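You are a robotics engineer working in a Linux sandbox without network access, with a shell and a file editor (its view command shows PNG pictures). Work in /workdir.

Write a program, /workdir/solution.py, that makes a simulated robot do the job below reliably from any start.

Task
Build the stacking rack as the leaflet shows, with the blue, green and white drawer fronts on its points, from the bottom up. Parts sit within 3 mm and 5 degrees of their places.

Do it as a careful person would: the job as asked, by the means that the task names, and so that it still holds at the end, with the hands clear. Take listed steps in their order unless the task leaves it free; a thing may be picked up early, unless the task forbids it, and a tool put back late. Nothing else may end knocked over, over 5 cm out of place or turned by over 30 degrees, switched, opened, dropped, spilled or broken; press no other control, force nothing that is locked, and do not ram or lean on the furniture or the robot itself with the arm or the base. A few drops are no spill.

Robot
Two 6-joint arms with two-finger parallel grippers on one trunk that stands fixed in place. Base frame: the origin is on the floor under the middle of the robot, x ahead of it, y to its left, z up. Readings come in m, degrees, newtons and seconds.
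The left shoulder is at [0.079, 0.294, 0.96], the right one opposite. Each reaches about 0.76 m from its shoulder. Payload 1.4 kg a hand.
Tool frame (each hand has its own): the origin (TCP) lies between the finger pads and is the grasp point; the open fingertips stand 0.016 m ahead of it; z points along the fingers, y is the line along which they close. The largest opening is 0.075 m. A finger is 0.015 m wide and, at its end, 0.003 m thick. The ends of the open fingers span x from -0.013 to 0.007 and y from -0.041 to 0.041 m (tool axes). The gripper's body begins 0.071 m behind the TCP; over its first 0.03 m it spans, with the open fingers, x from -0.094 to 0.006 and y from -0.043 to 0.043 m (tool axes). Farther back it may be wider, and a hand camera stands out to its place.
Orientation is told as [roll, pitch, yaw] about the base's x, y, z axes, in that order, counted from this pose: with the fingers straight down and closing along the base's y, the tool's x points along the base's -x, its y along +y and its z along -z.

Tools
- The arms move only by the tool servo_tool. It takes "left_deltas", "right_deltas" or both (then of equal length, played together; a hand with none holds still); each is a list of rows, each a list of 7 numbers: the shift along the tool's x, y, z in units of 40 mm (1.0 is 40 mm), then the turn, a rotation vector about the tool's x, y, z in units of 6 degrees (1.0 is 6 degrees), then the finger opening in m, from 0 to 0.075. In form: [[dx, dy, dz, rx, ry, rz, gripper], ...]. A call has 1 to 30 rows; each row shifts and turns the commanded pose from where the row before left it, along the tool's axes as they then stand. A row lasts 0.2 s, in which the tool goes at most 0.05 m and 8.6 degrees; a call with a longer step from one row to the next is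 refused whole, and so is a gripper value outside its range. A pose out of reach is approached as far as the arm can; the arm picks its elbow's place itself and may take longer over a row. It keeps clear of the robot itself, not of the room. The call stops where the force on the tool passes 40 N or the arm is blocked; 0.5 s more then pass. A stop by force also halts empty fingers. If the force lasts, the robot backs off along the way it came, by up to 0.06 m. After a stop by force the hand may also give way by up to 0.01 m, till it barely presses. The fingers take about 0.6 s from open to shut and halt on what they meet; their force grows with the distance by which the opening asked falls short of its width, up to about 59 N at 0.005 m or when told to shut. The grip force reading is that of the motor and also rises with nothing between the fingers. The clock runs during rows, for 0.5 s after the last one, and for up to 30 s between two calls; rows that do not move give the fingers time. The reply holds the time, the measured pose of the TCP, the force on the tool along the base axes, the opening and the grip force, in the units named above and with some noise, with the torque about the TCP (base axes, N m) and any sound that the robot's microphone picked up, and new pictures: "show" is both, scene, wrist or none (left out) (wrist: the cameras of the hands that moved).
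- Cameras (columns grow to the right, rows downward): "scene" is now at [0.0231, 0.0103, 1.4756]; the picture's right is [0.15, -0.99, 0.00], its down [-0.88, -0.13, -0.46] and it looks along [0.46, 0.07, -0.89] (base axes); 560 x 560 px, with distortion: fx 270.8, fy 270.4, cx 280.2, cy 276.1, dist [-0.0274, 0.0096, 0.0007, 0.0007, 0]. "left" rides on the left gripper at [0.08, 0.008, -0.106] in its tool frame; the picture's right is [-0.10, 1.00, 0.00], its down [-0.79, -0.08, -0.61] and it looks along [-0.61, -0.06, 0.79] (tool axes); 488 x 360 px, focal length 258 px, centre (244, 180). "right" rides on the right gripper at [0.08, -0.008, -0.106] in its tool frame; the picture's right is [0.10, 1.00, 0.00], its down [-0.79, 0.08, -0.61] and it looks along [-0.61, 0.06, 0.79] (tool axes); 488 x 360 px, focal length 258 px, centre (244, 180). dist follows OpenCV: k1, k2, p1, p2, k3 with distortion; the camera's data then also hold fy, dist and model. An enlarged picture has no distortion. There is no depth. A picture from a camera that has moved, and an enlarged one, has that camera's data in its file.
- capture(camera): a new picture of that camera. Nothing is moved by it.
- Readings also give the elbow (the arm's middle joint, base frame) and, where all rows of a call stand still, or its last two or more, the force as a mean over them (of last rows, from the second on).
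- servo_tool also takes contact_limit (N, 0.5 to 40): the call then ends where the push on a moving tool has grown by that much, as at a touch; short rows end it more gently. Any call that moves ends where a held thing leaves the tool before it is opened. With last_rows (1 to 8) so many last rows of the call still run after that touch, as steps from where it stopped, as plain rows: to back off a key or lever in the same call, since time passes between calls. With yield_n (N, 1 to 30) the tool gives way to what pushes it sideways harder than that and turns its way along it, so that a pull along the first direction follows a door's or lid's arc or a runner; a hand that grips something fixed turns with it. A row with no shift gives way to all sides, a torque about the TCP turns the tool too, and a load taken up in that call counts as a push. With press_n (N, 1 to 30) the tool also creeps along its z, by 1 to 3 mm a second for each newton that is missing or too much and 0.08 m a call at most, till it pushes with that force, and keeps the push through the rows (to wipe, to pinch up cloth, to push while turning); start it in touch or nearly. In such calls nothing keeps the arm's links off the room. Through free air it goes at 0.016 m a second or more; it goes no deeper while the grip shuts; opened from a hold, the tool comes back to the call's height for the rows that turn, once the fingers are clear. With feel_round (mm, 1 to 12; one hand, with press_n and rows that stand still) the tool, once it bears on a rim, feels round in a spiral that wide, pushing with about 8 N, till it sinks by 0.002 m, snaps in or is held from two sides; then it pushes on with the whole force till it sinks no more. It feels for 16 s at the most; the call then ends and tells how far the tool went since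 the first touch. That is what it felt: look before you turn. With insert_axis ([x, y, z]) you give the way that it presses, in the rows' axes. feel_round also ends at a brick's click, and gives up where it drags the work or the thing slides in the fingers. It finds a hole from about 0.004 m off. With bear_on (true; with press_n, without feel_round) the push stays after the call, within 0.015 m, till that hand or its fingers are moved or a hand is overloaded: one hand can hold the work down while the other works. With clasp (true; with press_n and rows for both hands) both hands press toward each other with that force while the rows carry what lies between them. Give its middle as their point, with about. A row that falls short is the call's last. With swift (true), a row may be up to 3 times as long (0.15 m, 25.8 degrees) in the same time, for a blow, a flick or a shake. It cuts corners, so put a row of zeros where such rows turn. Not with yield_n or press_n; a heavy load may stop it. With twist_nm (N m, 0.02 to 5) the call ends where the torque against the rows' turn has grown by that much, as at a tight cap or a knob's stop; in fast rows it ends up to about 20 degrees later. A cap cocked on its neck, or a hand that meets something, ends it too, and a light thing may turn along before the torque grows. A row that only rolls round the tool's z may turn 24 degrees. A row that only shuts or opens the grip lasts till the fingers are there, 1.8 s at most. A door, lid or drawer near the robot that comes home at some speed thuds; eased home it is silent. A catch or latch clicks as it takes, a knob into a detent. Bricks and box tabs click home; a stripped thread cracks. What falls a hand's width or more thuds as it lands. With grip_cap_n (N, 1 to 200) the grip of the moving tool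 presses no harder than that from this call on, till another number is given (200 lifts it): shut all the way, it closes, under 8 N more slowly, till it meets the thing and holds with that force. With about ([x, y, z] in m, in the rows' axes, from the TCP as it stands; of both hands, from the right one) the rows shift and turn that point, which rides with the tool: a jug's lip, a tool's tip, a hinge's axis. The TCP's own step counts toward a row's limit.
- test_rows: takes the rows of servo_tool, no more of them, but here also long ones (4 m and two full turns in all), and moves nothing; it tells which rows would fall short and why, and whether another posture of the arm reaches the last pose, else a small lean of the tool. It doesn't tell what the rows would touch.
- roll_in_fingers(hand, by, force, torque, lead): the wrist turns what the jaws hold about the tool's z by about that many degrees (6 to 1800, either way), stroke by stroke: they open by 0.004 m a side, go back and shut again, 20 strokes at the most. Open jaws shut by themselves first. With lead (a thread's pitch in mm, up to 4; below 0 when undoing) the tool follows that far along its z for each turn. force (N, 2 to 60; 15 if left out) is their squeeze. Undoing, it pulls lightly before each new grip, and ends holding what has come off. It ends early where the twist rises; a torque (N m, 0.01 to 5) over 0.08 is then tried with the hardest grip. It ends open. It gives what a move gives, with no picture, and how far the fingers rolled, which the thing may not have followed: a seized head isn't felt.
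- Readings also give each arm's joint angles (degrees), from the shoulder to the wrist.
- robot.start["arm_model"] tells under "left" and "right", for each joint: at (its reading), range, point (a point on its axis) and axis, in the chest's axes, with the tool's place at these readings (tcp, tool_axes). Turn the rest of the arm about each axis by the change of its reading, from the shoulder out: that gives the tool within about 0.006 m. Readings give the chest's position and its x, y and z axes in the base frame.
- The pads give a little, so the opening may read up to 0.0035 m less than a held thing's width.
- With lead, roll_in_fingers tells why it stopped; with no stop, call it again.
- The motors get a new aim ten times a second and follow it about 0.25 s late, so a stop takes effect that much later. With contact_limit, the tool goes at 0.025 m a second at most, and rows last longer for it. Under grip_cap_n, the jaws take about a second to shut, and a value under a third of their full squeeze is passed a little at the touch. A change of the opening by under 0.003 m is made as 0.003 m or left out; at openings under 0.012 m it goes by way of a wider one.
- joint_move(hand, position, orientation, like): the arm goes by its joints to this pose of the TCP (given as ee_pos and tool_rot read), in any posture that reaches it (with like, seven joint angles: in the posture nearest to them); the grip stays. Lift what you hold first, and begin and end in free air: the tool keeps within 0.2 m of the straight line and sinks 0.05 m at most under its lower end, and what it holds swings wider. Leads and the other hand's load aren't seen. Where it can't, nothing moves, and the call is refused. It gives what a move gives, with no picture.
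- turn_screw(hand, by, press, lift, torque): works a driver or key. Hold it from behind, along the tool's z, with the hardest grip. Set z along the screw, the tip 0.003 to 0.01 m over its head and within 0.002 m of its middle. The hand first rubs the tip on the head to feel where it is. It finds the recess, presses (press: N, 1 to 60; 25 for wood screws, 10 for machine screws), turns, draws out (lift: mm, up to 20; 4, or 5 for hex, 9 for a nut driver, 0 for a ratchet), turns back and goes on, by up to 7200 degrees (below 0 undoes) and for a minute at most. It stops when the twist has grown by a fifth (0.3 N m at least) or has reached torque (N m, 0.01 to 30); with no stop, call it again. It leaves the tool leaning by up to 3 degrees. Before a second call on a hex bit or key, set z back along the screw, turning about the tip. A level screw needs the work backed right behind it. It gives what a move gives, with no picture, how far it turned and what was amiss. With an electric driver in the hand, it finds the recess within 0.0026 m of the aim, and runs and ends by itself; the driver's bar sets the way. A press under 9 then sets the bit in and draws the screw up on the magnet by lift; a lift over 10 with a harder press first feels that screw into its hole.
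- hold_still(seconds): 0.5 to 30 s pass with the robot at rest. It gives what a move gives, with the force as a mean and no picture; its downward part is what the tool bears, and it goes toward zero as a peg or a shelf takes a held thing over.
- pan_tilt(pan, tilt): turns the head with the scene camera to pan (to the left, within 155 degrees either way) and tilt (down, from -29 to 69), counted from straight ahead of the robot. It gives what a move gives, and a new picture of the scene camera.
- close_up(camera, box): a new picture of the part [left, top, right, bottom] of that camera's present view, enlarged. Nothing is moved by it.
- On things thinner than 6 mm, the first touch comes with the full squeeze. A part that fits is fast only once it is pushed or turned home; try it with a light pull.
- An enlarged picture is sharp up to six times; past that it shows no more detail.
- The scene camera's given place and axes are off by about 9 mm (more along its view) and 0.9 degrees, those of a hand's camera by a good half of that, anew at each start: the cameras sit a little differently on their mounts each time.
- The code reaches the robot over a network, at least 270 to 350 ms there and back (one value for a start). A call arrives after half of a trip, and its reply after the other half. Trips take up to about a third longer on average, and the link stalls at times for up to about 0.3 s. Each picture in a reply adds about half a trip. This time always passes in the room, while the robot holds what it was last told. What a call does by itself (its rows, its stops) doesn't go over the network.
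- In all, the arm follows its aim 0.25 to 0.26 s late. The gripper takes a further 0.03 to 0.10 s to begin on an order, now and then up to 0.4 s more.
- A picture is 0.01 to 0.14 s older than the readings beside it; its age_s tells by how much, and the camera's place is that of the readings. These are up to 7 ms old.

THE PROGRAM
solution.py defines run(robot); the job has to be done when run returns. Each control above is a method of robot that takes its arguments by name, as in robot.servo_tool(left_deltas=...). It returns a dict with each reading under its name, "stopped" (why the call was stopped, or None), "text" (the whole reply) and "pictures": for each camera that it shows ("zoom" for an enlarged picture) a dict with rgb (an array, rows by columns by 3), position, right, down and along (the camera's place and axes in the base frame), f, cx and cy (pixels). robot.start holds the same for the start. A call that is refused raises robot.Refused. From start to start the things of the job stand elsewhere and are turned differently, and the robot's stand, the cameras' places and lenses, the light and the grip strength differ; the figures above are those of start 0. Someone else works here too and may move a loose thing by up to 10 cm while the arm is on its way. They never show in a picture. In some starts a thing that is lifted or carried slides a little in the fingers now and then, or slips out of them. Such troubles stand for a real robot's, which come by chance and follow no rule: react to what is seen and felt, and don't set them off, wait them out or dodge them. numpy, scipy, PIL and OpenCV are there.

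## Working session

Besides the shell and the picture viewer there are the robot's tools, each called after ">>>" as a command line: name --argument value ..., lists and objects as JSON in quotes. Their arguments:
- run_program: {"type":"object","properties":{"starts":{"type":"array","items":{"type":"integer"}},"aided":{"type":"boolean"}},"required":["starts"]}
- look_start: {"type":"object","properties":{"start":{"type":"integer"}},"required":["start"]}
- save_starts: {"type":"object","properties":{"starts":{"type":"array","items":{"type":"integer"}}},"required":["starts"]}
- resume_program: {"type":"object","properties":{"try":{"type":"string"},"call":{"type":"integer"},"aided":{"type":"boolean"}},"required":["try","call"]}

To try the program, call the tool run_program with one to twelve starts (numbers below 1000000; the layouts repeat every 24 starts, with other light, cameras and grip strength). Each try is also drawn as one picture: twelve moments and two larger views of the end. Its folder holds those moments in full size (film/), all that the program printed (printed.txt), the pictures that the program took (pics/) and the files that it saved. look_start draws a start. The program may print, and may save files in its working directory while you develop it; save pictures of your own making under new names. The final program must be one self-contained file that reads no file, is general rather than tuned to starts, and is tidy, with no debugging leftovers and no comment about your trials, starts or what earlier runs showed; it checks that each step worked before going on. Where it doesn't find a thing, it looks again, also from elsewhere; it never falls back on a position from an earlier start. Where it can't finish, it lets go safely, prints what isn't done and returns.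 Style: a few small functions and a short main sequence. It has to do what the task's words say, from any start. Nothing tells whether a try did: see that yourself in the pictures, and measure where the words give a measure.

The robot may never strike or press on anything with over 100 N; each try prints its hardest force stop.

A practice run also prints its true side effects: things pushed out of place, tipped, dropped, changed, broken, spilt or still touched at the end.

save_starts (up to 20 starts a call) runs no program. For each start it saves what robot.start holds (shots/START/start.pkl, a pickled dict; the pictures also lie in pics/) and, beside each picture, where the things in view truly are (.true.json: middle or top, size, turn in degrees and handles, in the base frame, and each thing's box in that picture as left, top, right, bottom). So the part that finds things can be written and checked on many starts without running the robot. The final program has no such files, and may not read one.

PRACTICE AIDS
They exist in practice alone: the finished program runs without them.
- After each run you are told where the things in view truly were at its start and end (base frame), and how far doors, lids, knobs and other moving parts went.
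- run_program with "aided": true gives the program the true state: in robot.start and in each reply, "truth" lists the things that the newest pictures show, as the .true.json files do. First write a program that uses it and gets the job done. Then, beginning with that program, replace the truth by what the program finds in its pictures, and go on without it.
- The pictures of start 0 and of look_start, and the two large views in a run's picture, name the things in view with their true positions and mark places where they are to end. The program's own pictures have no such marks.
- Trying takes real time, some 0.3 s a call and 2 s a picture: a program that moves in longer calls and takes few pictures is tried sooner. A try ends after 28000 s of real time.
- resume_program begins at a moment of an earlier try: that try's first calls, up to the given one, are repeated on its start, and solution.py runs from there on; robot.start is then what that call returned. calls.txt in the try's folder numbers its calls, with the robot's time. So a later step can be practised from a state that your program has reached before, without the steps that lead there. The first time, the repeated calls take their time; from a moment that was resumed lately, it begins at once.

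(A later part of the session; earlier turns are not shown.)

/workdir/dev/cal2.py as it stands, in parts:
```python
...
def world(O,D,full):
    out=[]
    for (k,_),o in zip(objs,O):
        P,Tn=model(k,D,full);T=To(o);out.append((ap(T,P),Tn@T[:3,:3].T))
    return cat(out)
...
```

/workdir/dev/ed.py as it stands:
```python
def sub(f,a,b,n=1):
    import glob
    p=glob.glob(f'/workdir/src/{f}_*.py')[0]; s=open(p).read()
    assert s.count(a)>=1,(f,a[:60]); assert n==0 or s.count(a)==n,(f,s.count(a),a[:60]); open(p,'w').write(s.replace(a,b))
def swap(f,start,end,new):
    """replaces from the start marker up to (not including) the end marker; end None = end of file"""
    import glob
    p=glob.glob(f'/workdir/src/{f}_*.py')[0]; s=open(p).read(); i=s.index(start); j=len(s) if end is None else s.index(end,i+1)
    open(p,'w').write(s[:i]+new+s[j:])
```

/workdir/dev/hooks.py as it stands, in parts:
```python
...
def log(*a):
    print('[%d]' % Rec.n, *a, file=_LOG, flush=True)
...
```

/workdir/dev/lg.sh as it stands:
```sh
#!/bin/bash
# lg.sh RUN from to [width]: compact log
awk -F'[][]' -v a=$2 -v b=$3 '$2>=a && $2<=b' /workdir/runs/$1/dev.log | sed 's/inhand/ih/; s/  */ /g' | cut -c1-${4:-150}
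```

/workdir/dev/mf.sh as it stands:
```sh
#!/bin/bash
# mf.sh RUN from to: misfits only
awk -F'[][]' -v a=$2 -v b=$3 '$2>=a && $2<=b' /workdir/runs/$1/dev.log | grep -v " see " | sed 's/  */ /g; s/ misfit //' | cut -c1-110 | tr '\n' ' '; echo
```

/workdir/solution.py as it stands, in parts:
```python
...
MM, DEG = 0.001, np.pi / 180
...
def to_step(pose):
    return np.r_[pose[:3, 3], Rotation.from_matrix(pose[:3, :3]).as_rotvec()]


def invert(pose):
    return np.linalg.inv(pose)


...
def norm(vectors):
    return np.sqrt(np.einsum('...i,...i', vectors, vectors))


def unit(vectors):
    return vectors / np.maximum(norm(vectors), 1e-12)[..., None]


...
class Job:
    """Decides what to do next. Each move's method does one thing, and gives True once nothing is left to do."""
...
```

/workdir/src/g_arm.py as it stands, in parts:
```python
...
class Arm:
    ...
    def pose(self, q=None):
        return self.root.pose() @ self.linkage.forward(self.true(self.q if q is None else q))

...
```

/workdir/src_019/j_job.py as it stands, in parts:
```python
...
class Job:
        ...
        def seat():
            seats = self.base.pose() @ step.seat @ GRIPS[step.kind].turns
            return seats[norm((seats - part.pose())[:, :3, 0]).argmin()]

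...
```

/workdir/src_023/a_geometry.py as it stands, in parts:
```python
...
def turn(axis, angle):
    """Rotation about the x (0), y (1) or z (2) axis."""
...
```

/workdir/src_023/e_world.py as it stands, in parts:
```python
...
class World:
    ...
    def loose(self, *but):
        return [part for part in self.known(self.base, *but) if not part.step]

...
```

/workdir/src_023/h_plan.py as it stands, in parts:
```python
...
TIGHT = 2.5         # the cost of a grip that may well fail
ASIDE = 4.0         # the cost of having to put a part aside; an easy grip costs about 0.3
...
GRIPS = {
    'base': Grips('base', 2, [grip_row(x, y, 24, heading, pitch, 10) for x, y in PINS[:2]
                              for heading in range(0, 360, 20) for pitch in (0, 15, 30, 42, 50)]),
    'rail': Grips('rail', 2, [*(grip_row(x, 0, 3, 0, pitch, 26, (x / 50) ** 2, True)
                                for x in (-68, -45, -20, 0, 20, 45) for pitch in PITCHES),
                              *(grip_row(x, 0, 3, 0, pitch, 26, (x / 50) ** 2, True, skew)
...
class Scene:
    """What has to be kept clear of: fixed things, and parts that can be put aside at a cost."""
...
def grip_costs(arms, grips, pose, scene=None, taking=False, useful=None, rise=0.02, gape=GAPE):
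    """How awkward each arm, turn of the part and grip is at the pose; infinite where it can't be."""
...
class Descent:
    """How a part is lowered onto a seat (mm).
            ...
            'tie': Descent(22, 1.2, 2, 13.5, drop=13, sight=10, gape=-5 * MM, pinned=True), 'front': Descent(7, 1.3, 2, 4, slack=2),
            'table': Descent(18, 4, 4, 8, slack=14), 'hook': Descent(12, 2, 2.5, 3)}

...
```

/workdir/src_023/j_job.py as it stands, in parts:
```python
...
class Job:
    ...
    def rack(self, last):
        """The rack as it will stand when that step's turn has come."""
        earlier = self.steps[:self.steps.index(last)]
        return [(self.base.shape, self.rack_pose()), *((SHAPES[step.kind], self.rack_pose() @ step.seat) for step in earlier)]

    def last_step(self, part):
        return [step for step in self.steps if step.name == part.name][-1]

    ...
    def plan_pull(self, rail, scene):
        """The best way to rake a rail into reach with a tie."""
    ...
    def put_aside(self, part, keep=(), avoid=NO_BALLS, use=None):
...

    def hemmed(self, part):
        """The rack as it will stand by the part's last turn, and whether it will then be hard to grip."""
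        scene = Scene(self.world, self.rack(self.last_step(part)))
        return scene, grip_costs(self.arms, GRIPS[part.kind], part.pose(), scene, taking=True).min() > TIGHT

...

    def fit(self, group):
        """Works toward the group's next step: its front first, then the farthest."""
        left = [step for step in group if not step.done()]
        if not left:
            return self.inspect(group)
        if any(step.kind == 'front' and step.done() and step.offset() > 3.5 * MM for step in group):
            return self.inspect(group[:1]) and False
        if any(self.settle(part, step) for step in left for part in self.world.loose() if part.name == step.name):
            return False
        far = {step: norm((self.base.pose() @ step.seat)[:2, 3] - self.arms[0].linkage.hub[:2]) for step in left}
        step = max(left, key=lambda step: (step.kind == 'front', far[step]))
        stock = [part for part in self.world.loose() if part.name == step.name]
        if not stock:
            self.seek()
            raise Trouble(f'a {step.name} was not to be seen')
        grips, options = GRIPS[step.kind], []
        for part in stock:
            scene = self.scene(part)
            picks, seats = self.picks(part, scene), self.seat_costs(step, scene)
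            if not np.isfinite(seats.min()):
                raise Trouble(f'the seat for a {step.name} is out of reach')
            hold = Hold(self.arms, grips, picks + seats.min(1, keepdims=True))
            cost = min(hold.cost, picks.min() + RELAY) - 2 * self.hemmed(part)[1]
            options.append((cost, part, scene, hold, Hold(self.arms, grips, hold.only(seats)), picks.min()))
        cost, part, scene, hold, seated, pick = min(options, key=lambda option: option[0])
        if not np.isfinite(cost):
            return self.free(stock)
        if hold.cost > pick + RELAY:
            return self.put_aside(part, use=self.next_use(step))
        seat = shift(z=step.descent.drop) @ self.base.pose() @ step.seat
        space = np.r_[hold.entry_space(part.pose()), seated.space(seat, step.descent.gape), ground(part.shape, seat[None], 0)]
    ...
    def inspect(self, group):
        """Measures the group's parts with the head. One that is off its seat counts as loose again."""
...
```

```bash
cd /workdir/dev; ./mf.sh 021_start144 439 545; echo; ./lg.sh 021_start146 424 432 200; echo; ./lg.sh 021_start150 481 490 200
```

```text
[439]0.3 -0.0 [439] == fit done 15 [439] >> clasp left ti5 cost 2.1 skew 0 pitch 34 at [ 0.43 -0.23 0.74] grip [-76. 0. 20.] head 0 t=1114 [448] >> pull ra9 [0.03 0. ] [-0.05 -0.02 -0. ] t=1137 [448] >> put ti5 [0.66 0.18 0.77] t=1137 [451]3.0 12.2 [452]1.7 9.9 [453]7.5 8.8 [458]2.3 18.0 [459]0.4 10.9 [460]4.7 4.4 [465]2.5 10.7 [466]1.2 15.1 [467]2.1 8.8 [468]2.5 15.8 [469]1.3 10.5 [470]5.9 3.7 [475]1.9 11.6 [476]4.9 10.6 [481]4.5 11.0 [482]3.0 12.4 [483]1.8 11.8 [484]4.3 3.8 [489]9.7 17.0 [490]8.2 10.7 [491]12.3 14.1 [492]10.9 15.1 [493]11.6 13.0 [494]13.2 9.5 [494] !! Trouble: the tie cannot be lined up. [496] >> put ti5 [0.52 0.04 0.74]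 t=1251 [499]16.7 16.0 [500]2.3 18.7 [501]7.0 3.5 [501] >> release width 22.7 t=1265 [504] == survey done 15 [512] == fit done 15 [512] >> clasp left ti5 cost 2.1 skew 0 pitch 34 at [0.52 0.04 0.74] grip [-76. 0. 20.] head 0 t=0 [520] >> pull ra9 [0.03 0. ] [-0.09 -0.04 -0. ] t=1307 [520] >> put ti5 [0.67 0.17 0.77] t=1307 [523]0.7 8.6 [524]1.4 18.5 [525]1.9 15.4 [526]0.7 11.5 [527]3.0 3.1 [532]0.6 11.1 [533]2.5 3.8 [538]7.1 14.6 [539]4.3 11.7 [540]3.7 16.1 [541]4.3 16.2 [542]4.1 14.9 [543]8.5 13.1 [543] !! Trouble: the tie cannot be lined up. [545] >> put ti5 [0.49 0.05 0.74] t=1368 

[424] see cam5.1mm/0.43 ra8:0.53 *ti4:0.92
[424] == fit done 15
[424] >> clasp left ra8 cost 1.0 skew 1 pitch 42 at [0.63 0.08 0.74] grip [-6. 0. 19.] head -0 t=1047
[426] see cam1.7mm/0.36 ti4:0.96 *ra8:0.59
[427] see cam6.5mm/1.03 ti4:0.94 *ra8:0.60
[428] see cam1.1mm/0.41 ti4:0.94 *ra8:0.77
[429] see cam0.5mm/0.18 ti4:0.96 *ra8:0.84
[430] see cam0.4mm/0.06 ti4:0.96 *ra8:0.84
[430] !! Trouble: the fingers cannot be brought to the rail.
[431] == survey done 15

[481] see cam0.7mm/0.11 wh3:0.93 ra10:0.80 po16:0.72 po17:0.57 ba0:0.99 *ti4:0.95
[481] misfit 0.3 -0.5
[481] == fit done 18
[481] >> clasp left ti5 cost 1.7 skew 0 pitch 10 at [0.36 0.27 0.74] grip [-9. 0. 23.] head 0 t=1143
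[483] see cam0.8mm/0.31 po19:0.82 bl1:0.95 gr2:0.94 ba0:0.94 ra8:0.90 po12:0.82 ra11:0.96 *ti5:0.79
[484] see cam0.5mm/0.22 bl1:0.93 po12:0.81 ba0:0.87 ra11:0.88 ra8:0.77 po19:0.42 *ti5:0.70
[485] see cam0.4mm/0.11 bl1:0.91 po12:0.85 ba0:0.85 ra11:0.81 ra8:0.76 po19:0.60 *ti5:0.69
[489] !! Trouble: the fingers missed the tie.
[490] == survey done 18
```

```bash
cd /workdir/dev; cat ed.py build.py full.py; cat > /tmp/e1.py <<'E'
exec(open('ed.py').read())
sub('h',"'hook': Descent(12, 2, 2.5, 3)}","'hook': Descent(12, 2, 2.5, 4.5)}")
sub('j',"""            return self.inspect(group[:1]) and False
""","""            self.inspect(group[:1])
            return False
""")
swap('j',"    def hemmed(self, part):","    def fit(self, group):",'''    def last_scene(self, part):
        return Scene(self.world, self.rack(self.last_step(part)))

    def hemmed(self, part):
        """Whether the rack will make the part hard to grip by the time of its last turn."""
        return grip_costs(self.arms, GRIPS[part.kind], part.pose(), self.last_scene(part), taking=True).min() > TIGHT

    def rescue(self):
        """Moves a part away that the growing rack would cut off."""
        for part in self.world.loose():
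            if not part.laid and self.hemmed(part) and self.plan_pull(part, self.last_scene(part)).cost > 2 * ASIDE:
                return self.put_aside(part)
        return True

''')
sub('j',"2 * self.hemmed(part)[1]","2 * self.hemmed(part)")
E
python3 /tmp/e1.py; grep -n "def rescue" -A 12 ../src/j_job.py
```

```text
def sub(f,a,b,n=1):
    import glob
    p=glob.glob(f'/workdir/src/{f}_*.py')[0]; s=open(p).read()
    assert s.count(a)>=1,(f,a[:60]); assert n==0 or s.count(a)==n,(f,s.count(a),a[:60]); open(p,'w').write(s.replace(a,b))
def swap(f,start,end,new):
    """replaces from the start marker up to (not including) the end marker; end None = end of file"""
    import glob
    p=glob.glob(f'/workdir/src/{f}_*.py')[0]; s=open(p).read(); i=s.index(start); j=len(s) if end is None else s.index(end,i+1)
    open(p,'w').write(s[:i]+new+s[j:])
import sys
from lib import source
s=source()
for f in sys.argv[1:]: s+=open('/workdir/dev/'+f).read()
open('/workdir/solution.py','w').write(s)
def _say(name,text):
    f=globals()[name]
    def g(*a,**k):
        log('>>',name,text(*a,**k),'t=%.0f'%Rec.me.last.get('time',0) if hasattr(Rec.me,'_r') and 'last' in vars(Rec.me) else ''); return f(*a,**k)
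    globals()[name]=g
def _pitch(T): return np.degrees(np.arccos(-T[2,2]))
_say('clasp',lambda hold,part:'%s %s cost %.1f skew %d pitch %.0f at %s grip %s head %.0f'%(hold.arm.side,tag(part),hold.cost,hold.span>hold.width,_pitch(part.pose()@hold.pose),part.pose()[:3,3].round(3),(hold.grips.poses[hold.row][:3,3]/MM).round(),bearing(hold.pose[:,1])/DEG%180-90))
_say('put',lambda arm,frame,seat,*a,**k:'%s %s'%(tag(arm.held),(frame.pose()@seat)[:3,3].round(3)))
_say('pull',lambda arm,rail,p,h,way:'%s %s %s'%(tag(rail),p,way))
_say('drag',lambda hold,part,P:(lambda goal:'%s %d'%((goal-part.pose())[:3,3],(bearing(goal[:,0])-bearing(part.pose()[:,0]))/DEG))(P[-1]))
_say('press',lambda hold,part,seat:tag(part))
_say('release',lambda arm,*a,**k:'width %.1f'%(arm.width/MM))
_say('detect_rack',lambda *a:'')
_misfit=misfit
def misfit(part,seat):
    out=_misfit(part,seat); log('  misfit %.1f %.1f'%(out[0]/MM,out[1]/MM)); return out
_print=print
def print(*a,**k):
    if 'file' not in k: log('!!',*a); a=('[%d]'%Rec.n,*a)
    _print(*a,**k)
def _snap(name):
    f=getattr(Job,name)
    def g(self,*a,**k):
        if name in('fit','move_base','rescue'): snapshot(self)
        log('==',name,'done',sum(s.done() for s in self.steps))
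        if name=='inspect': _fronts(self,'wrist')
        out=f(self,*a,**k)
        if name=='inspect': _fronts(self,'head'); log('  offs',*['%s %s'%(tag(s.part),((invert(s.seat)@s.part.local)[:3,3]/MM).round(1)) for s in a[0]],out)
        if name=='survey' and self.world.missing(): log('MISSING',*map(tag,self.world.missing()))
        return out
    setattr(Job,name,g)
def _fronts(job,what):
    p=[s.part for s in job.steps if s.kind=='front' and s.part]
    if not p or p[-1].parent is not job.base: return
    p=p[-1]; t=Rec.seen; k=p.name.split()[0]; s=''
    if k in t and 'base' in t: s='true %s'%((np.array(t[k])-t['base'])@job.base.pose()[:3,:2]*1000).round(1)
    log('FRONT',what,tag(p),(p.local[:2,3]/MM).round(1),s)
for _n in ('inspect','fit','move_base','rescue','survey','seek'): _snap(_n)
_run=run
RESUME=None
def run(robot):
    global RESUME
    robot=Rec(robot)
    try:
        if isinstance(RESUME,list):
            def key(r): return np.ravel([p['position'] for p in (r.get('pictures') or {}).values()] or r['left_ee_pos'])
            def at(run,n):
                f=open('/workdir/runs/%s/calls.pkl'%run,'rb')
                for _ in range(n+1): c=_pk.load(f)
                k=key(c[2]); return np.abs(k-key(robot.start)).max() if len(k)==len(key(robot.start)) else 1e9
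            RESUME='/workdir/runs/%s/snap/%04d.pkl'%min(RESUME,key=lambda r:at(*r)); log(RESUME)
        if RESUME:
            job=restore(RESUME); Rec.base=int(RESUME[-8:-4])
            try: globals().get('PRELUDE',lambda job:0)(job); job.build()
            except Trouble as t: print('Giving up',t)
            finally: job.finish()
        else: _run(robot)
    except Exception:
        log(_tb.format_exc()); print('CRASH',_tb.format_exc()[-200:])
    finally:
        log('END calls',Rec.n,'cpu %.0f'%_tm.process_time())
309:    def rescue(self):
310-        """Moves a part away that the growing rack would cut off."""
311-        for part in self.world.loose():
312-            if not part.laid and self.hemmed(part) and self.plan_pull(part, self.last_scene(part)).cost > 2 * ASIDE:
313-                return self.put_aside(part)
314-        return True
315-
316-    def fit(self, group):
317-        """Works toward the group's next step: its front first, then the farthest."""
318-        left = [step for step in group if not step.done()]
319-        if not left:
320-            return self.inspect(group)
321-        if any(step.kind == 'front' and step.done() and step.offset() > 3.5 * MM for step in group):
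```

```bash
cd /workdir/dev; cat > vec.py <<'E'
def vec(arm):
    part=arm.held; base=arm.world.base
    seats=np.concatenate([base.pose()@s.seat@GRIPS[part.kind].turns for s in JOB.steps if s.kind==part.kind]); T=part.pose()
    s=seats[(norm((seats-T)[:,:3,0])+20*norm((seats-T)[:,:3,3])).argmin()]
    l=unit(arm.pose()[:3,1]*(X+Y)); f=np.cross(l,Z); e=(T-s)[:3,3]*1e3; r=to_step(T@invert(s))[3:]/DEG
    return np.array([e@f,e@l,e[2],r[2],r@l]).round(1)
_ch=check_hold
def check_hold(arm,reply,target=None):
    _ch(arm,reply,target)
    v=vec(arm)
    if arm.held.kind in('tie','rail') and np.abs(v[:3]).max()<40: log('  VEC',v)
_build=Job.build
def _b(self):
    global JOB
    JOB=self; return _build(self)
Job.build=_b
E
python3 build.py hooks.py full.py vec.py; python3 -c "import ast;ast.parse(open('/workdir/solution.py').read())"; rm -rf ../src_027; cp -r ../src ../src_027
```

```text
(no output)
```

>>> run_program --starts '[168,169,170,171,172,173,174,175,176,177,178,179]' --aided true

```text
start 168: the program ran to its end; ended at 1333 s after 573 calls; force stops 0; side effects: none; picture: runs/027_start168/film.png
truly, at the start (base frame, m): rack base middle [0.588, 0.299, 0.764], turned -93.0 degrees; pointed rail middle [0.446, 0.032, 0.751], turned 77.0 degrees; pointed rail middle [0.564, -0.056, 0.751], turned -94.0 degrees; blue slab front middle [0.524, 0.576, 0.761], turned -86.0 degrees; rack post middle [0.37, -0.079, 0.785], turned -122.0 degrees; rack post middle [0.426, -0.054, 0.785], turned -61.0 degrees; rack post middle [0.517, -0.158, 0.785], turned -93.0 degrees; rack post middle [0.627, -0.151, 0.785], turned -101.0 degrees; pointed rail middle [0.486, 0.101, 0.751], turned -90.0 degrees; pointed rail middle [0.446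, -0.306, 0.751], turned 77.0 degrees; green slab front middle [0.655, 0.57, 0.761], turned -84.0 degrees; rack post middle [0.404, -0.131, 0.785], turned -107.0 degrees; rack post middle [0.465, -0.166, 0.785], turned -115.0 degrees; rack post middle [0.507, -0.206, 0.785], turned -89.0 degrees; rack post middle [0.653, -0.212, 0.785], turned -54.0 degrees; pointed rail middle [0.765, 0.176, 0.751], turned 44.0 degrees
truly, at the end (base frame, m): rack base middle [0.502, 0.271, 0.764], turned -142.0 degrees; pointed rail middle [0.569, 0.324, 0.845], turned -142.0 degrees; blue slab front middle [0.501, 0.271, 0.803], turned -141.0 degrees; rack post middle [0.609, 0.274, 0.891], turned -91.0 degrees; rack post middle [0.475, 0.168, 0.891], turned -59.0 degrees; pointed rail middle [0.436, 0.218, 0.771], turned -142.0 degrees; pointed rail middle [0.569, 0.324, 0.919], turned 38.0 degrees; green slab front middle [0.503, 0.27, 0.877], turned -142.0 degrees; rack post middle [0.475, 0.168, 0.817], turned -108.0 degrees; rack post middle [0.396, 0.269, 0.817], turned 14.0 degrees; rack post middle [0.396, 0.269, 0.891], turned 73.0 degrees; pointed rail middle [0.436, 0.218, 0.919], turned 38.0 degrees; pointed rail middle [0.436, 0.218, 0.845], turned 38.0 degrees; white slab front middle [0.502, 0.272, 0.951], turned -142.0 degrees; tie bar middle [0.542, 0.221, 0.926], turned -142.0 degrees; tie bar middle [0.463, 0.322, 0.926], turned 38.0 degrees
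[37] Trouble: the left arm fell short: stopped in row 8 (left hand): the held thing left the tool; the commanded pose is now the measured one.
[375] Trouble: the post cannot be lined up.
[573] The rack is built.

start 169: the program ran to its end; ended at 1198 s after 492 calls; force stops 0; side effects: none; picture: runs/027_start169/film.png
truly, at the start (base frame, m): rack base middle [0.511, 0.203, 0.764], turned -97.0 degrees; pointed rail middle [0.293, -0.057, 0.751], turned 139.0 degrees; pointed rail middle [0.404, -0.068, 0.751], turned -3.0 degrees; blue slab front middle [0.429, 0.494, 0.761], turned -91.0 degrees; rack post middle [0.303, -0.165, 0.785], turned -85.0 degrees; rack post middle [0.386, -0.187, 0.785], turned -84.0 degrees; rack post middle [0.559, -0.199, 0.785], turned -91.0 degrees; rack post middle [0.475, -0.213, 0.785], turned -57.0 degrees; pointed rail middle [0.522, -0.346, 0.751], turned 36.0 degrees; pointed rail middle [0.473, -0.036, 0.751], turned -2.0 degrees; green slab front middle [0.579, 0.534, 0.761], turned -91.0 degrees; rack post middle [0.259, -0.22, 0.785], turned -106.0 degrees; rack post middle [0.314, -0.286, 0.785], turned -72.0 degrees; rack post middle [0.373, -0.289, 0.785], turned -110.0 degrees; rack post middle [0.4, -0.242, 0.785], turned -75.0 degrees; pointed rail middle [0.531, -0.071, 0.751], turned 175.0 degrees
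truly, at the end (base frame, m): rack base middle [0.43, 0.179, 0.764], turned -62.0 degrees; pointed rail middle [0.47, 0.104, 0.771], turned -63.0 degrees; pointed rail middle [0.391, 0.255, 0.771], turned 117.0 degrees; blue slab front middle [0.431, 0.179, 0.803], turned -62.0 degrees; rack post middle [0.334, 0.225, 0.817], turned -130.0 degrees; rack post middle [0.412, 0.074, 0.891], turned -79.0 degrees; rack post middle [0.412, 0.074, 0.817], turned -43.0 degrees; pointed rail middle [0.469, 0.104, 0.919], turned 118.0 degrees; pointed rail middle [0.469, 0.104, 0.845], turned 118.0 degrees; green slab front middle [0.43, 0.179, 0.877], turned -63.0 degrees; rack post middle [0.334, 0.225, 0.891], turned -4.0 degrees; rack post middle [0.526, 0.133, 0.891], turned 13.0 degrees; pointed rail middle [0.391, 0.255, 0.845], turned 118.0 degrees; pointed rail middle [0.391, 0.255, 0.919], turned -63.0 degrees; white slab front middle [0.431, 0.179, 0.951], turned -63.0 degrees; tie bar middle [0.373, 0.15, 0.926], turned -63.0 degrees
[38] Trouble: the left arm fell short: stopped in row 1 (left hand): the held thing left the tool; the commanded pose is now the measured one.
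[492] The rack is built.

start 170: the program ran to its end; ended at 1396 s after 575 calls; force stops 0; side effects: none; picture: runs/027_start170/film.png
truly, at the start (base frame, m): rack base middle [0.51, 0.265, 0.764], turned -91.0 degrees; pointed rail middle [0.337, -0.011, 0.751], turned -1.0 degrees; pointed rail middle [0.441, 0.049, 0.751], turned 12.0 degrees; blue slab front middle [0.473, 0.554, 0.761], turned -89.0 degrees; rack post middle [0.451, -0.068, 0.785], turned -108.0 degrees; rack post middle [0.376, -0.139, 0.785], turned -107.0 degrees; rack post middle [0.46, -0.132, 0.785], turned -86.0 degrees; rack post middle [0.602, -0.062, 0.785], turned -119.0 degrees; pointed rail middle [0.702, 0.044, 0.751], turned -6.0 degrees; pointed rail middle [0.503, 0.033, 0.751], turned 2.0 degrees; green slab front middle [0.624, 0.575, 0.761], turned -86.0 degrees; rack post middle [0.297, -0.127, 0.785], turned -103.0 degrees; rack post middle [0.426, -0.243, 0.785], turned -69.0 degrees; rack post middle [0.626, -0.135, 0.785], turned -101.0 degrees; rack post middle [0.536, -0.209, 0.785], turned -67.0 degrees; pointed rail middle [0.613, 0.054, 0.751], turned -1.0 degrees
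truly, at the end (base frame, m): rack base middle [0.481, 0.329, 0.764], turned -125.0 degrees; pointed rail middle [0.432, 0.26, 0.771], turned 55.0 degrees; pointed rail middle [0.53, 0.399, 0.771], turned 55.0 degrees; blue slab front middle [0.479, 0.329, 0.803], turned -125.0 degrees; rack post middle [0.478, 0.436, 0.817], turned 53.0 degrees; rack post middle [0.485, 0.223, 0.817], turned -82.0 degrees; rack post middle [0.38, 0.297, 0.817], turned 51.0 degrees; rack post middle [0.582, 0.363, 0.891], turned -122.0 degrees; pointed rail middle [0.433, 0.259, 0.919], turned 55.0 degrees; pointed rail middle [0.53, 0.399, 0.845], turned 55.0 degrees; green slab front middle [0.48, 0.33, 0.877], turned -125.0 degrees; rack post middle [0.478, 0.435, 0.891], turned 92.0 degrees; rack post middle [0.485, 0.223, 0.891], turned -61.0 degrees; rack post middle [0.38, 0.297, 0.891], turned 20.0 degrees; pointed rail middle [0.53, 0.399, 0.919], turned 55.0 degrees; pointed rail middle [0.433, 0.26, 0.845], turned 55.0 degrees
[458] Trouble: the rail is not where it was expected.
[575] The rack is built.

start 171: the program ran to its end; ended at 1167 s after 521 calls; force stops 0; side effects: none; picture: runs/027_start171/film.png
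truly, at the start (base frame, m): rack base middle [0.495, 0.3, 0.764], turned -90.0 degrees; pointed rail middle [0.356, 0.051, 0.751], turned 19.0 degrees; pointed rail middle [0.286, -0.004, 0.751], turned 1.0 degrees; blue slab front middle [0.479, 0.636, 0.761], turned -87.0 degrees; rack post middle [0.344, -0.107, 0.785], turned -118.0 degrees; rack post middle [0.446, -0.108, 0.785], turned -99.0 degrees; rack post middle [0.509, -0.094, 0.785], turned -107.0 degrees; rack post middle [0.558, -0.102, 0.785], turned -77.0 degrees; pointed rail middle [0.457, 0.013, 0.751], turned 156.0 degrees; pointed rail middle [0.75, 0.241, 0.751], turned -112.0 degrees; green slab front middle [0.62, 0.657, 0.761], turned -101.0 degrees; rack post middle [0.35, -0.172, 0.785], turned -80.0 degrees; rack post middle [0.491, -0.198, 0.785], turned -86.0 degrees; rack post middle [0.618, -0.15, 0.785], turned -67.0 degrees; rack post middle [0.569, -0.163, 0.785], turned -77.0 degrees; pointed rail middle [0.549, 0.037, 0.751], turned 169.0 degrees
truly, at the end (base frame, m): rack base middle [0.455, 0.336, 0.764], turned -116.0 degrees; pointed rail middle [0.418, 0.26, 0.771], turned 64.0 degrees; pointed rail middle [0.493, 0.412, 0.771], turned 64.0 degrees; blue slab front middle [0.455, 0.336, 0.803], turned -116.0 degrees; rack post middle [0.435, 0.44, 0.817], turned -81.0 degrees; rack post middle [0.36, 0.287, 0.817], turned 5.0 degrees; rack post middle [0.55, 0.384, 0.891], turned -60.0 degrees; pointed rail middle [0.493, 0.412, 0.845], turned -116.0 degrees; pointed rail middle [0.492, 0.412, 0.919], turned -116.0 degrees; green slab front middle [0.456, 0.337, 0.877], turned -116.0 degrees; rack post middle [0.475, 0.231, 0.817], turned -47.0 degrees; rack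 post middle [0.475, 0.231, 0.891], turned -65.0 degrees; rack post middle [0.36, 0.287, 0.891], turned -16.0 degrees; rack post middle [0.435, 0.439, 0.891], turned 62.0 degrees; pointed rail middle [0.418, 0.26, 0.845], turned -116.0 degrees; pointed rail middle [0.418, 0.259, 0.919], turned -116.0 degrees
[475] Trouble: the left arm fell short: out of reach.
[479] Trouble: the left arm fell short: out of reach.
[521] The rack is built.

start 172: the program ran to its end; ended at 1181 s after 509 calls; force stops 0; side effects: none; picture: runs/027_start172/film.png
truly, at the start (base frame, m): rack base middle [0.57, 0.265, 0.764], turned 2.0 degrees; pointed rail middle [0.325, 0.021, 0.751], turned 6.0 degrees; pointed rail middle [0.396, 0.04, 0.751], turned 1.0 degrees; blue slab front middle [0.472, 0.659, 0.761], turned -87.0 degrees; rack post middle [0.339, -0.092, 0.785], turned -86.0 degrees; rack post middle [0.407, -0.104, 0.785], turned -94.0 degrees; rack post middle [0.544, 0.013, 0.785], turned -88.0 degrees; rack post middle [0.59, 0.027, 0.785], turned -115.0 degrees; pointed rail middle [0.452, -0.004, 0.751], turned -2.0 degrees; pointed rail middle [0.5, 0.018, 0.751], turned -2.0 degrees; green slab front middle [0.615, 0.641, 0.761], turned -74.0 degrees; rack post middle [0.364, -0.19, 0.785], turned -90.0 degrees; rack post middle [0.41, -0.195, 0.785], turned -115.0 degrees; rack post middle [0.537, -0.095, 0.785], turned -100.0 degrees; rack post middle [0.496, -0.166, 0.785], turned -94.0 degrees; pointed rail middle [0.739, 0.093, 0.751], turned -130.0 degrees
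truly, at the end (base frame, m): rack base middle [0.492, 0.265, 0.764], turned 39.0 degrees; pointed rail middle [0.426, 0.212, 0.771], turned 39.0 degrees; blue slab front middle [0.492, 0.264, 0.803], turned -141.0 degrees; rack post middle [0.465, 0.161, 0.817], turned -141.0 degrees; rack post middle [0.599, 0.268, 0.891], turned -134.0 degrees; pointed rail middle [0.425, 0.211, 0.845], turned 39.0 degrees; green slab front middle [0.492, 0.265, 0.877], turned -141.0 degrees; rack post middle [0.386, 0.262, 0.817], turned 24.0 degrees; rack post middle [0.519, 0.368, 0.891], turned 17.0 degrees; rack post middle [0.466, 0.161, 0.891], turned -105.0 degrees; rack post middle [0.386, 0.262, 0.891], turned 22.0 degrees; pointed rail middle [0.559, 0.318, 0.919], turned -141.0 degrees; pointed rail middle [0.426, 0.211, 0.919], turned -141.0 degrees; white slab front middle [0.492, 0.264, 0.951], turned -141.0 degrees; tie bar middle [0.452, 0.314, 0.926], turned -141.0 degrees; tie bar middle [0.533, 0.214, 0.926], turned 39.0 degrees
[509] The rack is built.

start 173: the program ran to its end; ended at 1431 s after 583 calls; force stops 0; side effects: none; picture: runs/027_start173/film.png
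truly, at the start (base frame, m): rack base middle [0.502, 0.299, 0.764], turned -92.0 degrees; pointed rail middle [0.316, 0.012, 0.751], turned 18.0 degrees; pointed rail middle [0.398, 0.024, 0.751], turned -4.0 degrees; blue slab front middle [0.493, 0.664, 0.761], turned -102.0 degrees; rack post middle [0.349, -0.108, 0.785], turned -88.0 degrees; rack post middle [0.481, -0.046, 0.785], turned -100.0 degrees; rack post middle [0.43, -0.092, 0.785], turned -75.0 degrees; rack post middle [0.549, -0.1, 0.785], turned -105.0 degrees; pointed rail middle [0.549, 0.082, 0.751], turned 29.0 degrees; pointed rail middle [0.352, -0.157, 0.751], turned 84.0 degrees; green slab front middle [0.642, 0.654, 0.761], turned -85.0 degrees; rack post middle [0.411, -0.208, 0.785], turned -87.0 degrees; rack post middle [0.487, -0.208, 0.785], turned -86.0 degrees; rack post middle [0.494, -0.118, 0.785], turned -58.0 degrees; rack post middle [0.573, -0.148, 0.785], turned -115.0 degrees; pointed rail middle [0.761, 0.082, 0.751], turned -65.0 degrees
truly, at the end (base frame, m): rack base middle [0.468, 0.365, 0.764], turned -127.0 degrees; pointed rail middle [0.417, 0.297, 0.771], turned 53.0 degrees; pointed rail middle [0.52, 0.433, 0.771], turned 53.0 degrees; blue slab front middle [0.468, 0.366, 0.803], turned -127.0 degrees; rack post middle [0.468, 0.258, 0.817], turned -104.0 degrees; rack post middle [0.469, 0.471, 0.817], turned 82.0 degrees; rack post middle [0.469, 0.471, 0.891], turned 26.0 degrees; pointed rail middle [0.52, 0.432, 0.845], turned 53.0 degrees; pointed rail middle [0.416, 0.296, 0.845], turned 53.0 degrees; green slab front middle [0.468, 0.365, 0.877], turned -127.0 degrees; rack post middle [0.468, 0.258, 0.891], turned -77.0 degrees; rack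 post middle [0.366, 0.335, 0.817], turned 74.0 degrees; rack post middle [0.366, 0.335, 0.891], turned 14.0 degrees; pointed rail middle [0.416, 0.297, 0.919], turned -127.0 degrees; pointed rail middle [0.52, 0.432, 0.919], turned -127.0 degrees; white slab front middle [0.467, 0.365, 0.951], turned 53.0 degrees
[85] Trouble: the rail is not where it was expected.
[533] Trouble: the tie has slipped.
[538] Trouble: the tie has slipped.
[542] Trouble: the tie has slipped.
[546] Trouble: the tie has slipped.
[550] Trouble: the tie has slipped.
[554] Trouble: the tie has slipped.
[558] Trouble: the tie has slipped.
[562] Trouble: the tie has slipped.
[566] Trouble: the tie has slipped.
[570] Trouble: the tie has slipped.
[574] Trouble: the tie has slipped.
[574] Giving up: the work makes no headway.
[583] Not fitted: tie.

start 174: the program ran to its end; ended at 1239 s after 521 calls; force stops 0; side effects: none; picture: runs/027_start174/film.png
truly, at the start (base frame, m): rack base middle [0.547, 0.224, 0.764], turned -89.0 degrees; pointed rail middle [0.362, 0.011, 0.751], turned -9.0 degrees; pointed rail middle [0.397, -0.354, 0.751], turned 127.0 degrees; blue slab front middle [0.513, 0.502, 0.761], turned -90.0 degrees; rack post middle [0.366, -0.168, 0.785], turned -110.0 degrees; rack post middle [0.551, -0.073, 0.785], turned -117.0 degrees; rack post middle [0.629, -0.059, 0.785], turned -122.0 degrees; rack post middle [0.717, -0.099, 0.785], turned -56.0 degrees; pointed rail middle [0.456, -0.027, 0.751], turned 27.0 degrees; pointed rail middle [0.673, 0.19, 0.751], turned -174.0 degrees; green slab front middle [0.635, 0.485, 0.761], turned -82.0 degrees; rack post middle [0.341, -0.256, 0.785], turned -92.0 degrees; rack post middle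 [0.483, -0.254, 0.785], turned -104.0 degrees; rack post middle [0.536, -0.207, 0.785], turned -102.0 degrees; rack post middle [0.742, -0.221, 0.785], turned -80.0 degrees; pointed rail middle [0.639, 0.008, 0.751], turned -77.0 degrees
truly, at the end (base frame, m): rack base middle [0.525, 0.174, 0.764], turned -62.0 degrees; pointed rail middle [0.565, 0.099, 0.771], turned 118.0 degrees; pointed rail middle [0.565, 0.1, 0.845], turned 118.0 degrees; blue slab front middle [0.526, 0.174, 0.803], turned -62.0 degrees; rack post middle [0.621, 0.13, 0.891], turned -64.0 degrees; rack post middle [0.428, 0.219, 0.891], turned 5.0 degrees; pointed rail middle [0.485, 0.249, 0.771], turned 118.0 degrees; pointed rail middle [0.485, 0.249, 0.919], turned -62.0 degrees; green slab front middle [0.525, 0.174, 0.877], turned -62.0 degrees; rack post middle [0.428, 0.219, 0.817], turned -126.0 degrees; rack post middle [0.508, 0.07, 0.891], turned -120.0 degrees; rack post middle [0.508, 0.069, 0.817], turned -90.0 degrees; rack post middle [0.541, 0.28, 0.891], turned -18.0 degrees; pointed rail middle [0.485, 0.249, 0.845], turned -62.0 degrees; pointed rail middle [0.565, 0.1, 0.919], turned -62.0 degrees; white slab front middle [0.524, 0.175, 0.951], turned -62.0 degrees
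[521] The rack is built.

start 175: the program ran to its end; ended at 1356 s after 580 calls; force stops 0; side effects: none; picture: runs/027_start175/film.png
truly, at the start (base frame, m): rack base middle [0.498, 0.26, 0.764], turned 88.0 degrees; pointed rail middle [0.313, 0.093, 0.751], turned -5.0 degrees; pointed rail middle [0.375, 0.05, 0.751], turned 2.0 degrees; blue slab front middle [0.472, 0.613, 0.761], turned -91.0 degrees; rack post middle [0.325, -0.106, 0.785], turned -80.0 degrees; rack post middle [0.371, -0.072, 0.785], turned -82.0 degrees; rack post middle [0.482, -0.099, 0.785], turned -104.0 degrees; rack post middle [0.524, -0.096, 0.785], turned -80.0 degrees; pointed rail middle [0.442, 0.04, 0.751], turned 0.0 degrees; pointed rail middle [0.477, -0.228, 0.751], turned 97.0 degrees; green slab front middle [0.591, 0.658, 0.761], turned -89.0 degrees; rack post middle [0.38, -0.15, 0.785], turned -98.0 degrees; rack post middle [0.316, -0.174, 0.785], turned -101.0 degrees; rack post middle [0.593, -0.072, 0.785], turned -103.0 degrees; rack post middle [0.502, -0.161, 0.785], turned -106.0 degrees; pointed rail middle [0.554, 0.059, 0.751], turned -116.0 degrees
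truly, at the end (base frame, m): rack base middle [0.467, 0.327, 0.764], turned 54.0 degrees; pointed rail middle [0.417, 0.258, 0.771], turned 54.0 degrees; pointed rail middle [0.518, 0.395, 0.771], turned 54.0 degrees; blue slab front middle [0.467, 0.328, 0.803], turned -126.0 degrees; rack post middle [0.466, 0.433, 0.817], turned 67.0 degrees; rack post middle [0.57, 0.357, 0.891], turned -123.0 degrees; rack post middle [0.466, 0.433, 0.891], turned 62.0 degrees; pointed rail middle [0.518, 0.395, 0.845], turned 54.0 degrees; pointed rail middle [0.518, 0.395, 0.919], turned 54.0 degrees; green slab front middle [0.467, 0.328, 0.877], turned -126.0 degrees; rack post middle [0.365, 0.296, 0.817], turned -82.0 degrees; rack post middle [0.468, 0.22, 0.817], turned -74.0 degrees; rack post middle [0.366, 0.296, 0.891], turned -2.0 degrees; rack post middle [0.469, 0.22, 0.891], turned -92.0 degrees; pointed rail middle [0.417, 0.258, 0.845], turned -127.0 degrees; pointed rail middle [0.418, 0.258, 0.919], turned 54.0 degrees
[551] Trouble: a tie is out of reach.
[580] The rack is built.

start 176: the program ran to its end; ended at 1372 s after 608 calls; force stops 0; side effects: none; picture: runs/027_start176/film.png
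truly, at the start (base frame, m): rack base middle [0.738, 0.089, 0.764], turned -3.0 degrees; pointed rail middle [0.402, -0.417, 0.751], turned 78.0 degrees; pointed rail middle [0.387, -0.118, 0.751], turned 0.0 degrees; blue slab front middle [0.472, 0.465, 0.761], turned -90.0 degrees; rack post middle [0.333, -0.243, 0.785], turned -114.0 degrees; rack post middle [0.337, -0.162, 0.785], turned -97.0 degrees; rack post middle [0.439, -0.24, 0.785], turned -88.0 degrees; rack post middle [0.498, -0.203, 0.785], turned -71.0 degrees; pointed rail middle [0.487, -0.082, 0.751], turned 7.0 degrees; pointed rail middle [0.523, 0.143, 0.751], turned 173.0 degrees; green slab front middle [0.598, 0.482, 0.761], turned 100.0 degrees; rack post middle [0.373, -0.321, 0.785], turned -86.0 degrees; rack post middle [0.296, -0.289, 0.785], turned -90.0 degrees; rack post middle [0.539, -0.195, 0.785], turned -85.0 degrees; rack post middle [0.544, -0.351, 0.785], turned -76.0 degrees; pointed rail middle [0.785, -0.159, 0.751], turned 49.0 degrees
truly, at the end (base frame, m): rack base middle [0.54, 0.194, 0.764], turned -64.0 degrees; pointed rail middle [0.577, 0.117, 0.919], turned 116.0 degrees; pointed rail middle [0.578, 0.117, 0.845], turned 116.0 degrees; blue slab front middle [0.54, 0.193, 0.803], turned -64.0 degrees; rack post middle [0.52, 0.09, 0.817], turned -163.0 degrees; rack post middle [0.446, 0.244, 0.817], turned -133.0 degrees; rack post middle [0.635, 0.145, 0.891], turned -2.0 degrees; pointed rail middle [0.578, 0.118, 0.771], turned 116.0 degrees; pointed rail middle [0.503, 0.271, 0.771], turned -64.0 degrees; green slab front middle [0.541, 0.194, 0.877], turned 116.0 degrees; rack post middle [0.52, 0.09, 0.891], turned -55.0 degrees; rack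 post middle [0.446, 0.244, 0.891], turned 15.0 degrees; pointed rail middle [0.504, 0.271, 0.919], turned 116.0 degrees; pointed rail middle [0.504, 0.271, 0.845], turned 116.0 degrees; white slab front middle [0.541, 0.194, 0.951], turned -65.0 degrees; tie bar middle [0.599, 0.222, 0.926], turned 116.0 degrees
[438] Trouble: the rail is not where it was expected.
[546] Trouble: the tie does not sit right.
[554] Trouble: a tie is out of reach.
[560] Trouble: a tie is out of reach.
[566] Trouble: a tie is out of reach.
[572] Trouble: a tie is out of reach.
[578] Trouble: a tie is out of reach.
[584] Trouble: a tie is out of reach.
[590] Trouble: a tie is out of reach.
[596] Trouble: a tie is out of reach.
[602] Trouble: a tie is out of reach.
[608] Trouble: a tie is out of reach.
[608] Giving up: the work makes no headway.
[608] Not fitted: tie.

start 177: the program ran to its end; ended at 1498 s after 601 calls; force stops 0; side effects: none; picture: runs/027_start177/film.png
truly, at the start (base frame, m): rack base middle [0.519, 0.113, 0.764], turned -81.0 degrees; pointed rail middle [0.3, -0.081, 0.751], turned 3.0 degrees; pointed rail middle [0.365, -0.046, 0.751], turned 8.0 degrees; blue slab front middle [0.465, 0.417, 0.761], turned -91.0 degrees; rack post middle [0.371, -0.256, 0.785], turned -119.0 degrees; rack post middle [0.415, -0.236, 0.785], turned -79.0 degrees; rack post middle [0.5, -0.143, 0.785], turned -86.0 degrees; rack post middle [0.63, -0.194, 0.785], turned -80.0 degrees; pointed rail middle [0.43, -0.117, 0.751], turned -4.0 degrees; pointed rail middle [0.759, 0.069, 0.751], turned 142.0 degrees; green slab front middle [0.614, 0.417, 0.761], turned -106.0 degrees; rack post middle [0.317, -0.244, 0.785], turned -127.0 degrees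; rack post middle [0.469, -0.23, 0.785], turned -114.0 degrees; rack post middle [0.543, -0.226, 0.785], turned -74.0 degrees; rack post middle [0.513, -0.291, 0.785], turned -91.0 degrees; pointed rail middle [0.63, -0.096, 0.751], turned 89.0 degrees
truly, at the end (base frame, m): rack base middle [0.503, 0.114, 0.764], turned -71.0 degrees; pointed rail middle [0.475, 0.194, 0.771], turned 109.0 degrees; pointed rail middle [0.532, 0.034, 0.771], turned 109.0 degrees; blue slab front middle [0.503, 0.114, 0.803], turned -70.0 degrees; rack post middle [0.592, 0.055, 0.891], turned -54.0 degrees; rack post middle [0.471, 0.013, 0.817], turned -64.0 degrees; rack post middle [0.414, 0.173, 0.891], turned -61.0 degrees; pointed rail middle [0.532, 0.034, 0.845], turned -70.0 degrees; pointed rail middle [0.475, 0.195, 0.919], turned 110.0 degrees; green slab front middle [0.503, 0.114, 0.877], turned -71.0 degrees; rack post middle [0.535, 0.216, 0.891], turned -49.0 degrees; rack post middle [0.415, 0.173, 0.817], turned -8.0 degrees; rack post middle [0.471, 0.013, 0.891], turned -66.0 degrees; pointed rail middle [0.475, 0.195, 0.845], turned 109.0 degrees; pointed rail middle [0.531, 0.034, 0.919], turned 110.0 degrees; white slab front middle [0.502, 0.114, 0.951], turned -71.0 degrees
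[397] Trouble: the rail is not where it was expected.
[439] Trouble: the rail is not where it was expected.
[466] Trouble: a rail was not to be seen.
[601] The rack is built.

start 178: the program ran to its end; ended at 1338 s after 549 calls; force stops 0; side effects: none; picture: runs/027_start178/film.png
truly, at the start (base frame, m): rack base middle [0.508, 0.174, 0.764], turned -85.0 degrees; pointed rail middle [0.307, -0.048, 0.751], turned 179.0 degrees; pointed rail middle [0.484, -0.426, 0.751], turned -102.0 degrees; blue slab front middle [0.477, 0.497, 0.761], turned -87.0 degrees; rack post middle [0.322, -0.236, 0.785], turned -106.0 degrees; rack post middle [0.393, -0.145, 0.785], turned -54.0 degrees; rack post middle [0.57, -0.193, 0.785], turned -92.0 degrees; rack post middle [0.491, -0.236, 0.785], turned -102.0 degrees; pointed rail middle [0.442, -0.11, 0.751], turned 0.0 degrees; pointed rail middle [0.777, -0.149, 0.751], turned -158.0 degrees; green slab front middle [0.595, 0.493, 0.761], turned -90.0 degrees; rack post middle [0.324, -0.294, 0.785], turned -84.0 degrees; rack post middle [0.517, -0.189, 0.785], turned -73.0 degrees; rack post middle [0.436, -0.268, 0.785], turned -88.0 degrees; rack post middle [0.628, -0.205, 0.785], turned -103.0 degrees; pointed rail middle [0.534, -0.057, 0.751], turned -150.0 degrees
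truly, at the end (base frame, m): rack base middle [0.462, 0.161, 0.764], turned -63.0 degrees; pointed rail middle [0.5, 0.085, 0.771], turned -64.0 degrees; pointed rail middle [0.5, 0.085, 0.845], turned -63.0 degrees; blue slab front middle [0.462, 0.16, 0.803], turned -63.0 degrees; rack post middle [0.366, 0.209, 0.817], turned -94.0 degrees; pointed rail middle [0.424, 0.238, 0.845], turned 116.0 degrees; pointed rail middle [0.5, 0.085, 0.919], turned -64.0 degrees; green slab front middle [0.463, 0.162, 0.877], turned -64.0 degrees; rack post middle [0.557, 0.114, 0.891], turned 3.0 degrees; rack post middle [0.443, 0.057, 0.891], turned -57.0 degrees; rack post middle [0.443, 0.057, 0.817], turned -11.0 degrees; rack post middle [0.367, 0.209, 0.891], turned -64.0 degrees; pointed rail middle [0.424, 0.237, 0.771], turned -64.0 degrees; pointed rail middle [0.424, 0.238, 0.919], turned -63.0 degrees; white slab front middle [0.463, 0.162, 0.951], turned -64.0 degrees; tie bar middle [0.404, 0.133, 0.926], turned 116.0 degrees
[549] The rack is built.

start 179: the program ran to its end; ended at 1185 s after 463 calls; force stops 0; side effects: none; picture: runs/027_start179/film.png
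truly, at the start (base frame, m): rack base middle [0.494, 0.189, 0.764], turned 119.0 degrees; pointed rail middle [0.273, -0.015, 0.751], turned -171.0 degrees; pointed rail middle [0.334, -0.06, 0.751], turned 0.0 degrees; blue slab front middle [0.425, 0.543, 0.761], turned -88.0 degrees; rack post middle [0.266, -0.181, 0.785], turned -59.0 degrees; rack post middle [0.377, -0.084, 0.785], turned -83.0 degrees; rack post middle [0.441, -0.101, 0.785], turned -119.0 degrees; rack post middle [0.454, -0.211, 0.785], turned -110.0 degrees; pointed rail middle [0.576, -0.077, 0.751], turned 64.0 degrees; pointed rail middle [0.44, -0.364, 0.751], turned 117.0 degrees; green slab front middle [0.558, 0.475, 0.761], turned -81.0 degrees; rack post middle [0.266, -0.124, 0.785], turned -91.0 degrees; rack post middle [0.358, -0.257, 0.785], turned -68.0 degrees; rack post middle [0.538, -0.19, 0.785], turned -74.0 degrees; rack post middle [0.512, -0.247, 0.785], turned -62.0 degrees; pointed rail middle [0.662, -0.22, 0.751], turned -23.0 degrees
truly, at the end (base frame, m): rack base middle [0.494, 0.189, 0.764], turned 119.0 degrees; pointed rail middle [0.535, 0.115, 0.771], turned -61.0 degrees; pointed rail middle [0.535, 0.115, 0.845], turned 119.0 degrees; blue slab front middle [0.494, 0.189, 0.803], turned -61.0 degrees; rack post middle [0.397, 0.233, 0.817], turned 179.0 degrees; pointed rail middle [0.453, 0.264, 0.771], turned 119.0 degrees; pointed rail middle [0.535, 0.115, 0.919], turned 119.0 degrees; green slab front middle [0.494, 0.189, 0.877], turned -62.0 degrees; rack post middle [0.479, 0.084, 0.817], turned -121.0 degrees; rack post middle [0.591, 0.145, 0.891], turned 20.0 degrees; rack post middle [0.479, 0.084, 0.891], turned -91.0 degrees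; rack post middle [0.397, 0.233, 0.891], turned 40.0 degrees; pointed rail middle [0.454, 0.264, 0.919], turned 118.0 degrees; pointed rail middle [0.453, 0.264, 0.845], turned -62.0 degrees; white slab front middle [0.495, 0.189, 0.951], turned 118.0 degrees; tie bar middle [0.551, 0.22, 0.926], turned -61.0 degrees
[463] The rack is built.
```

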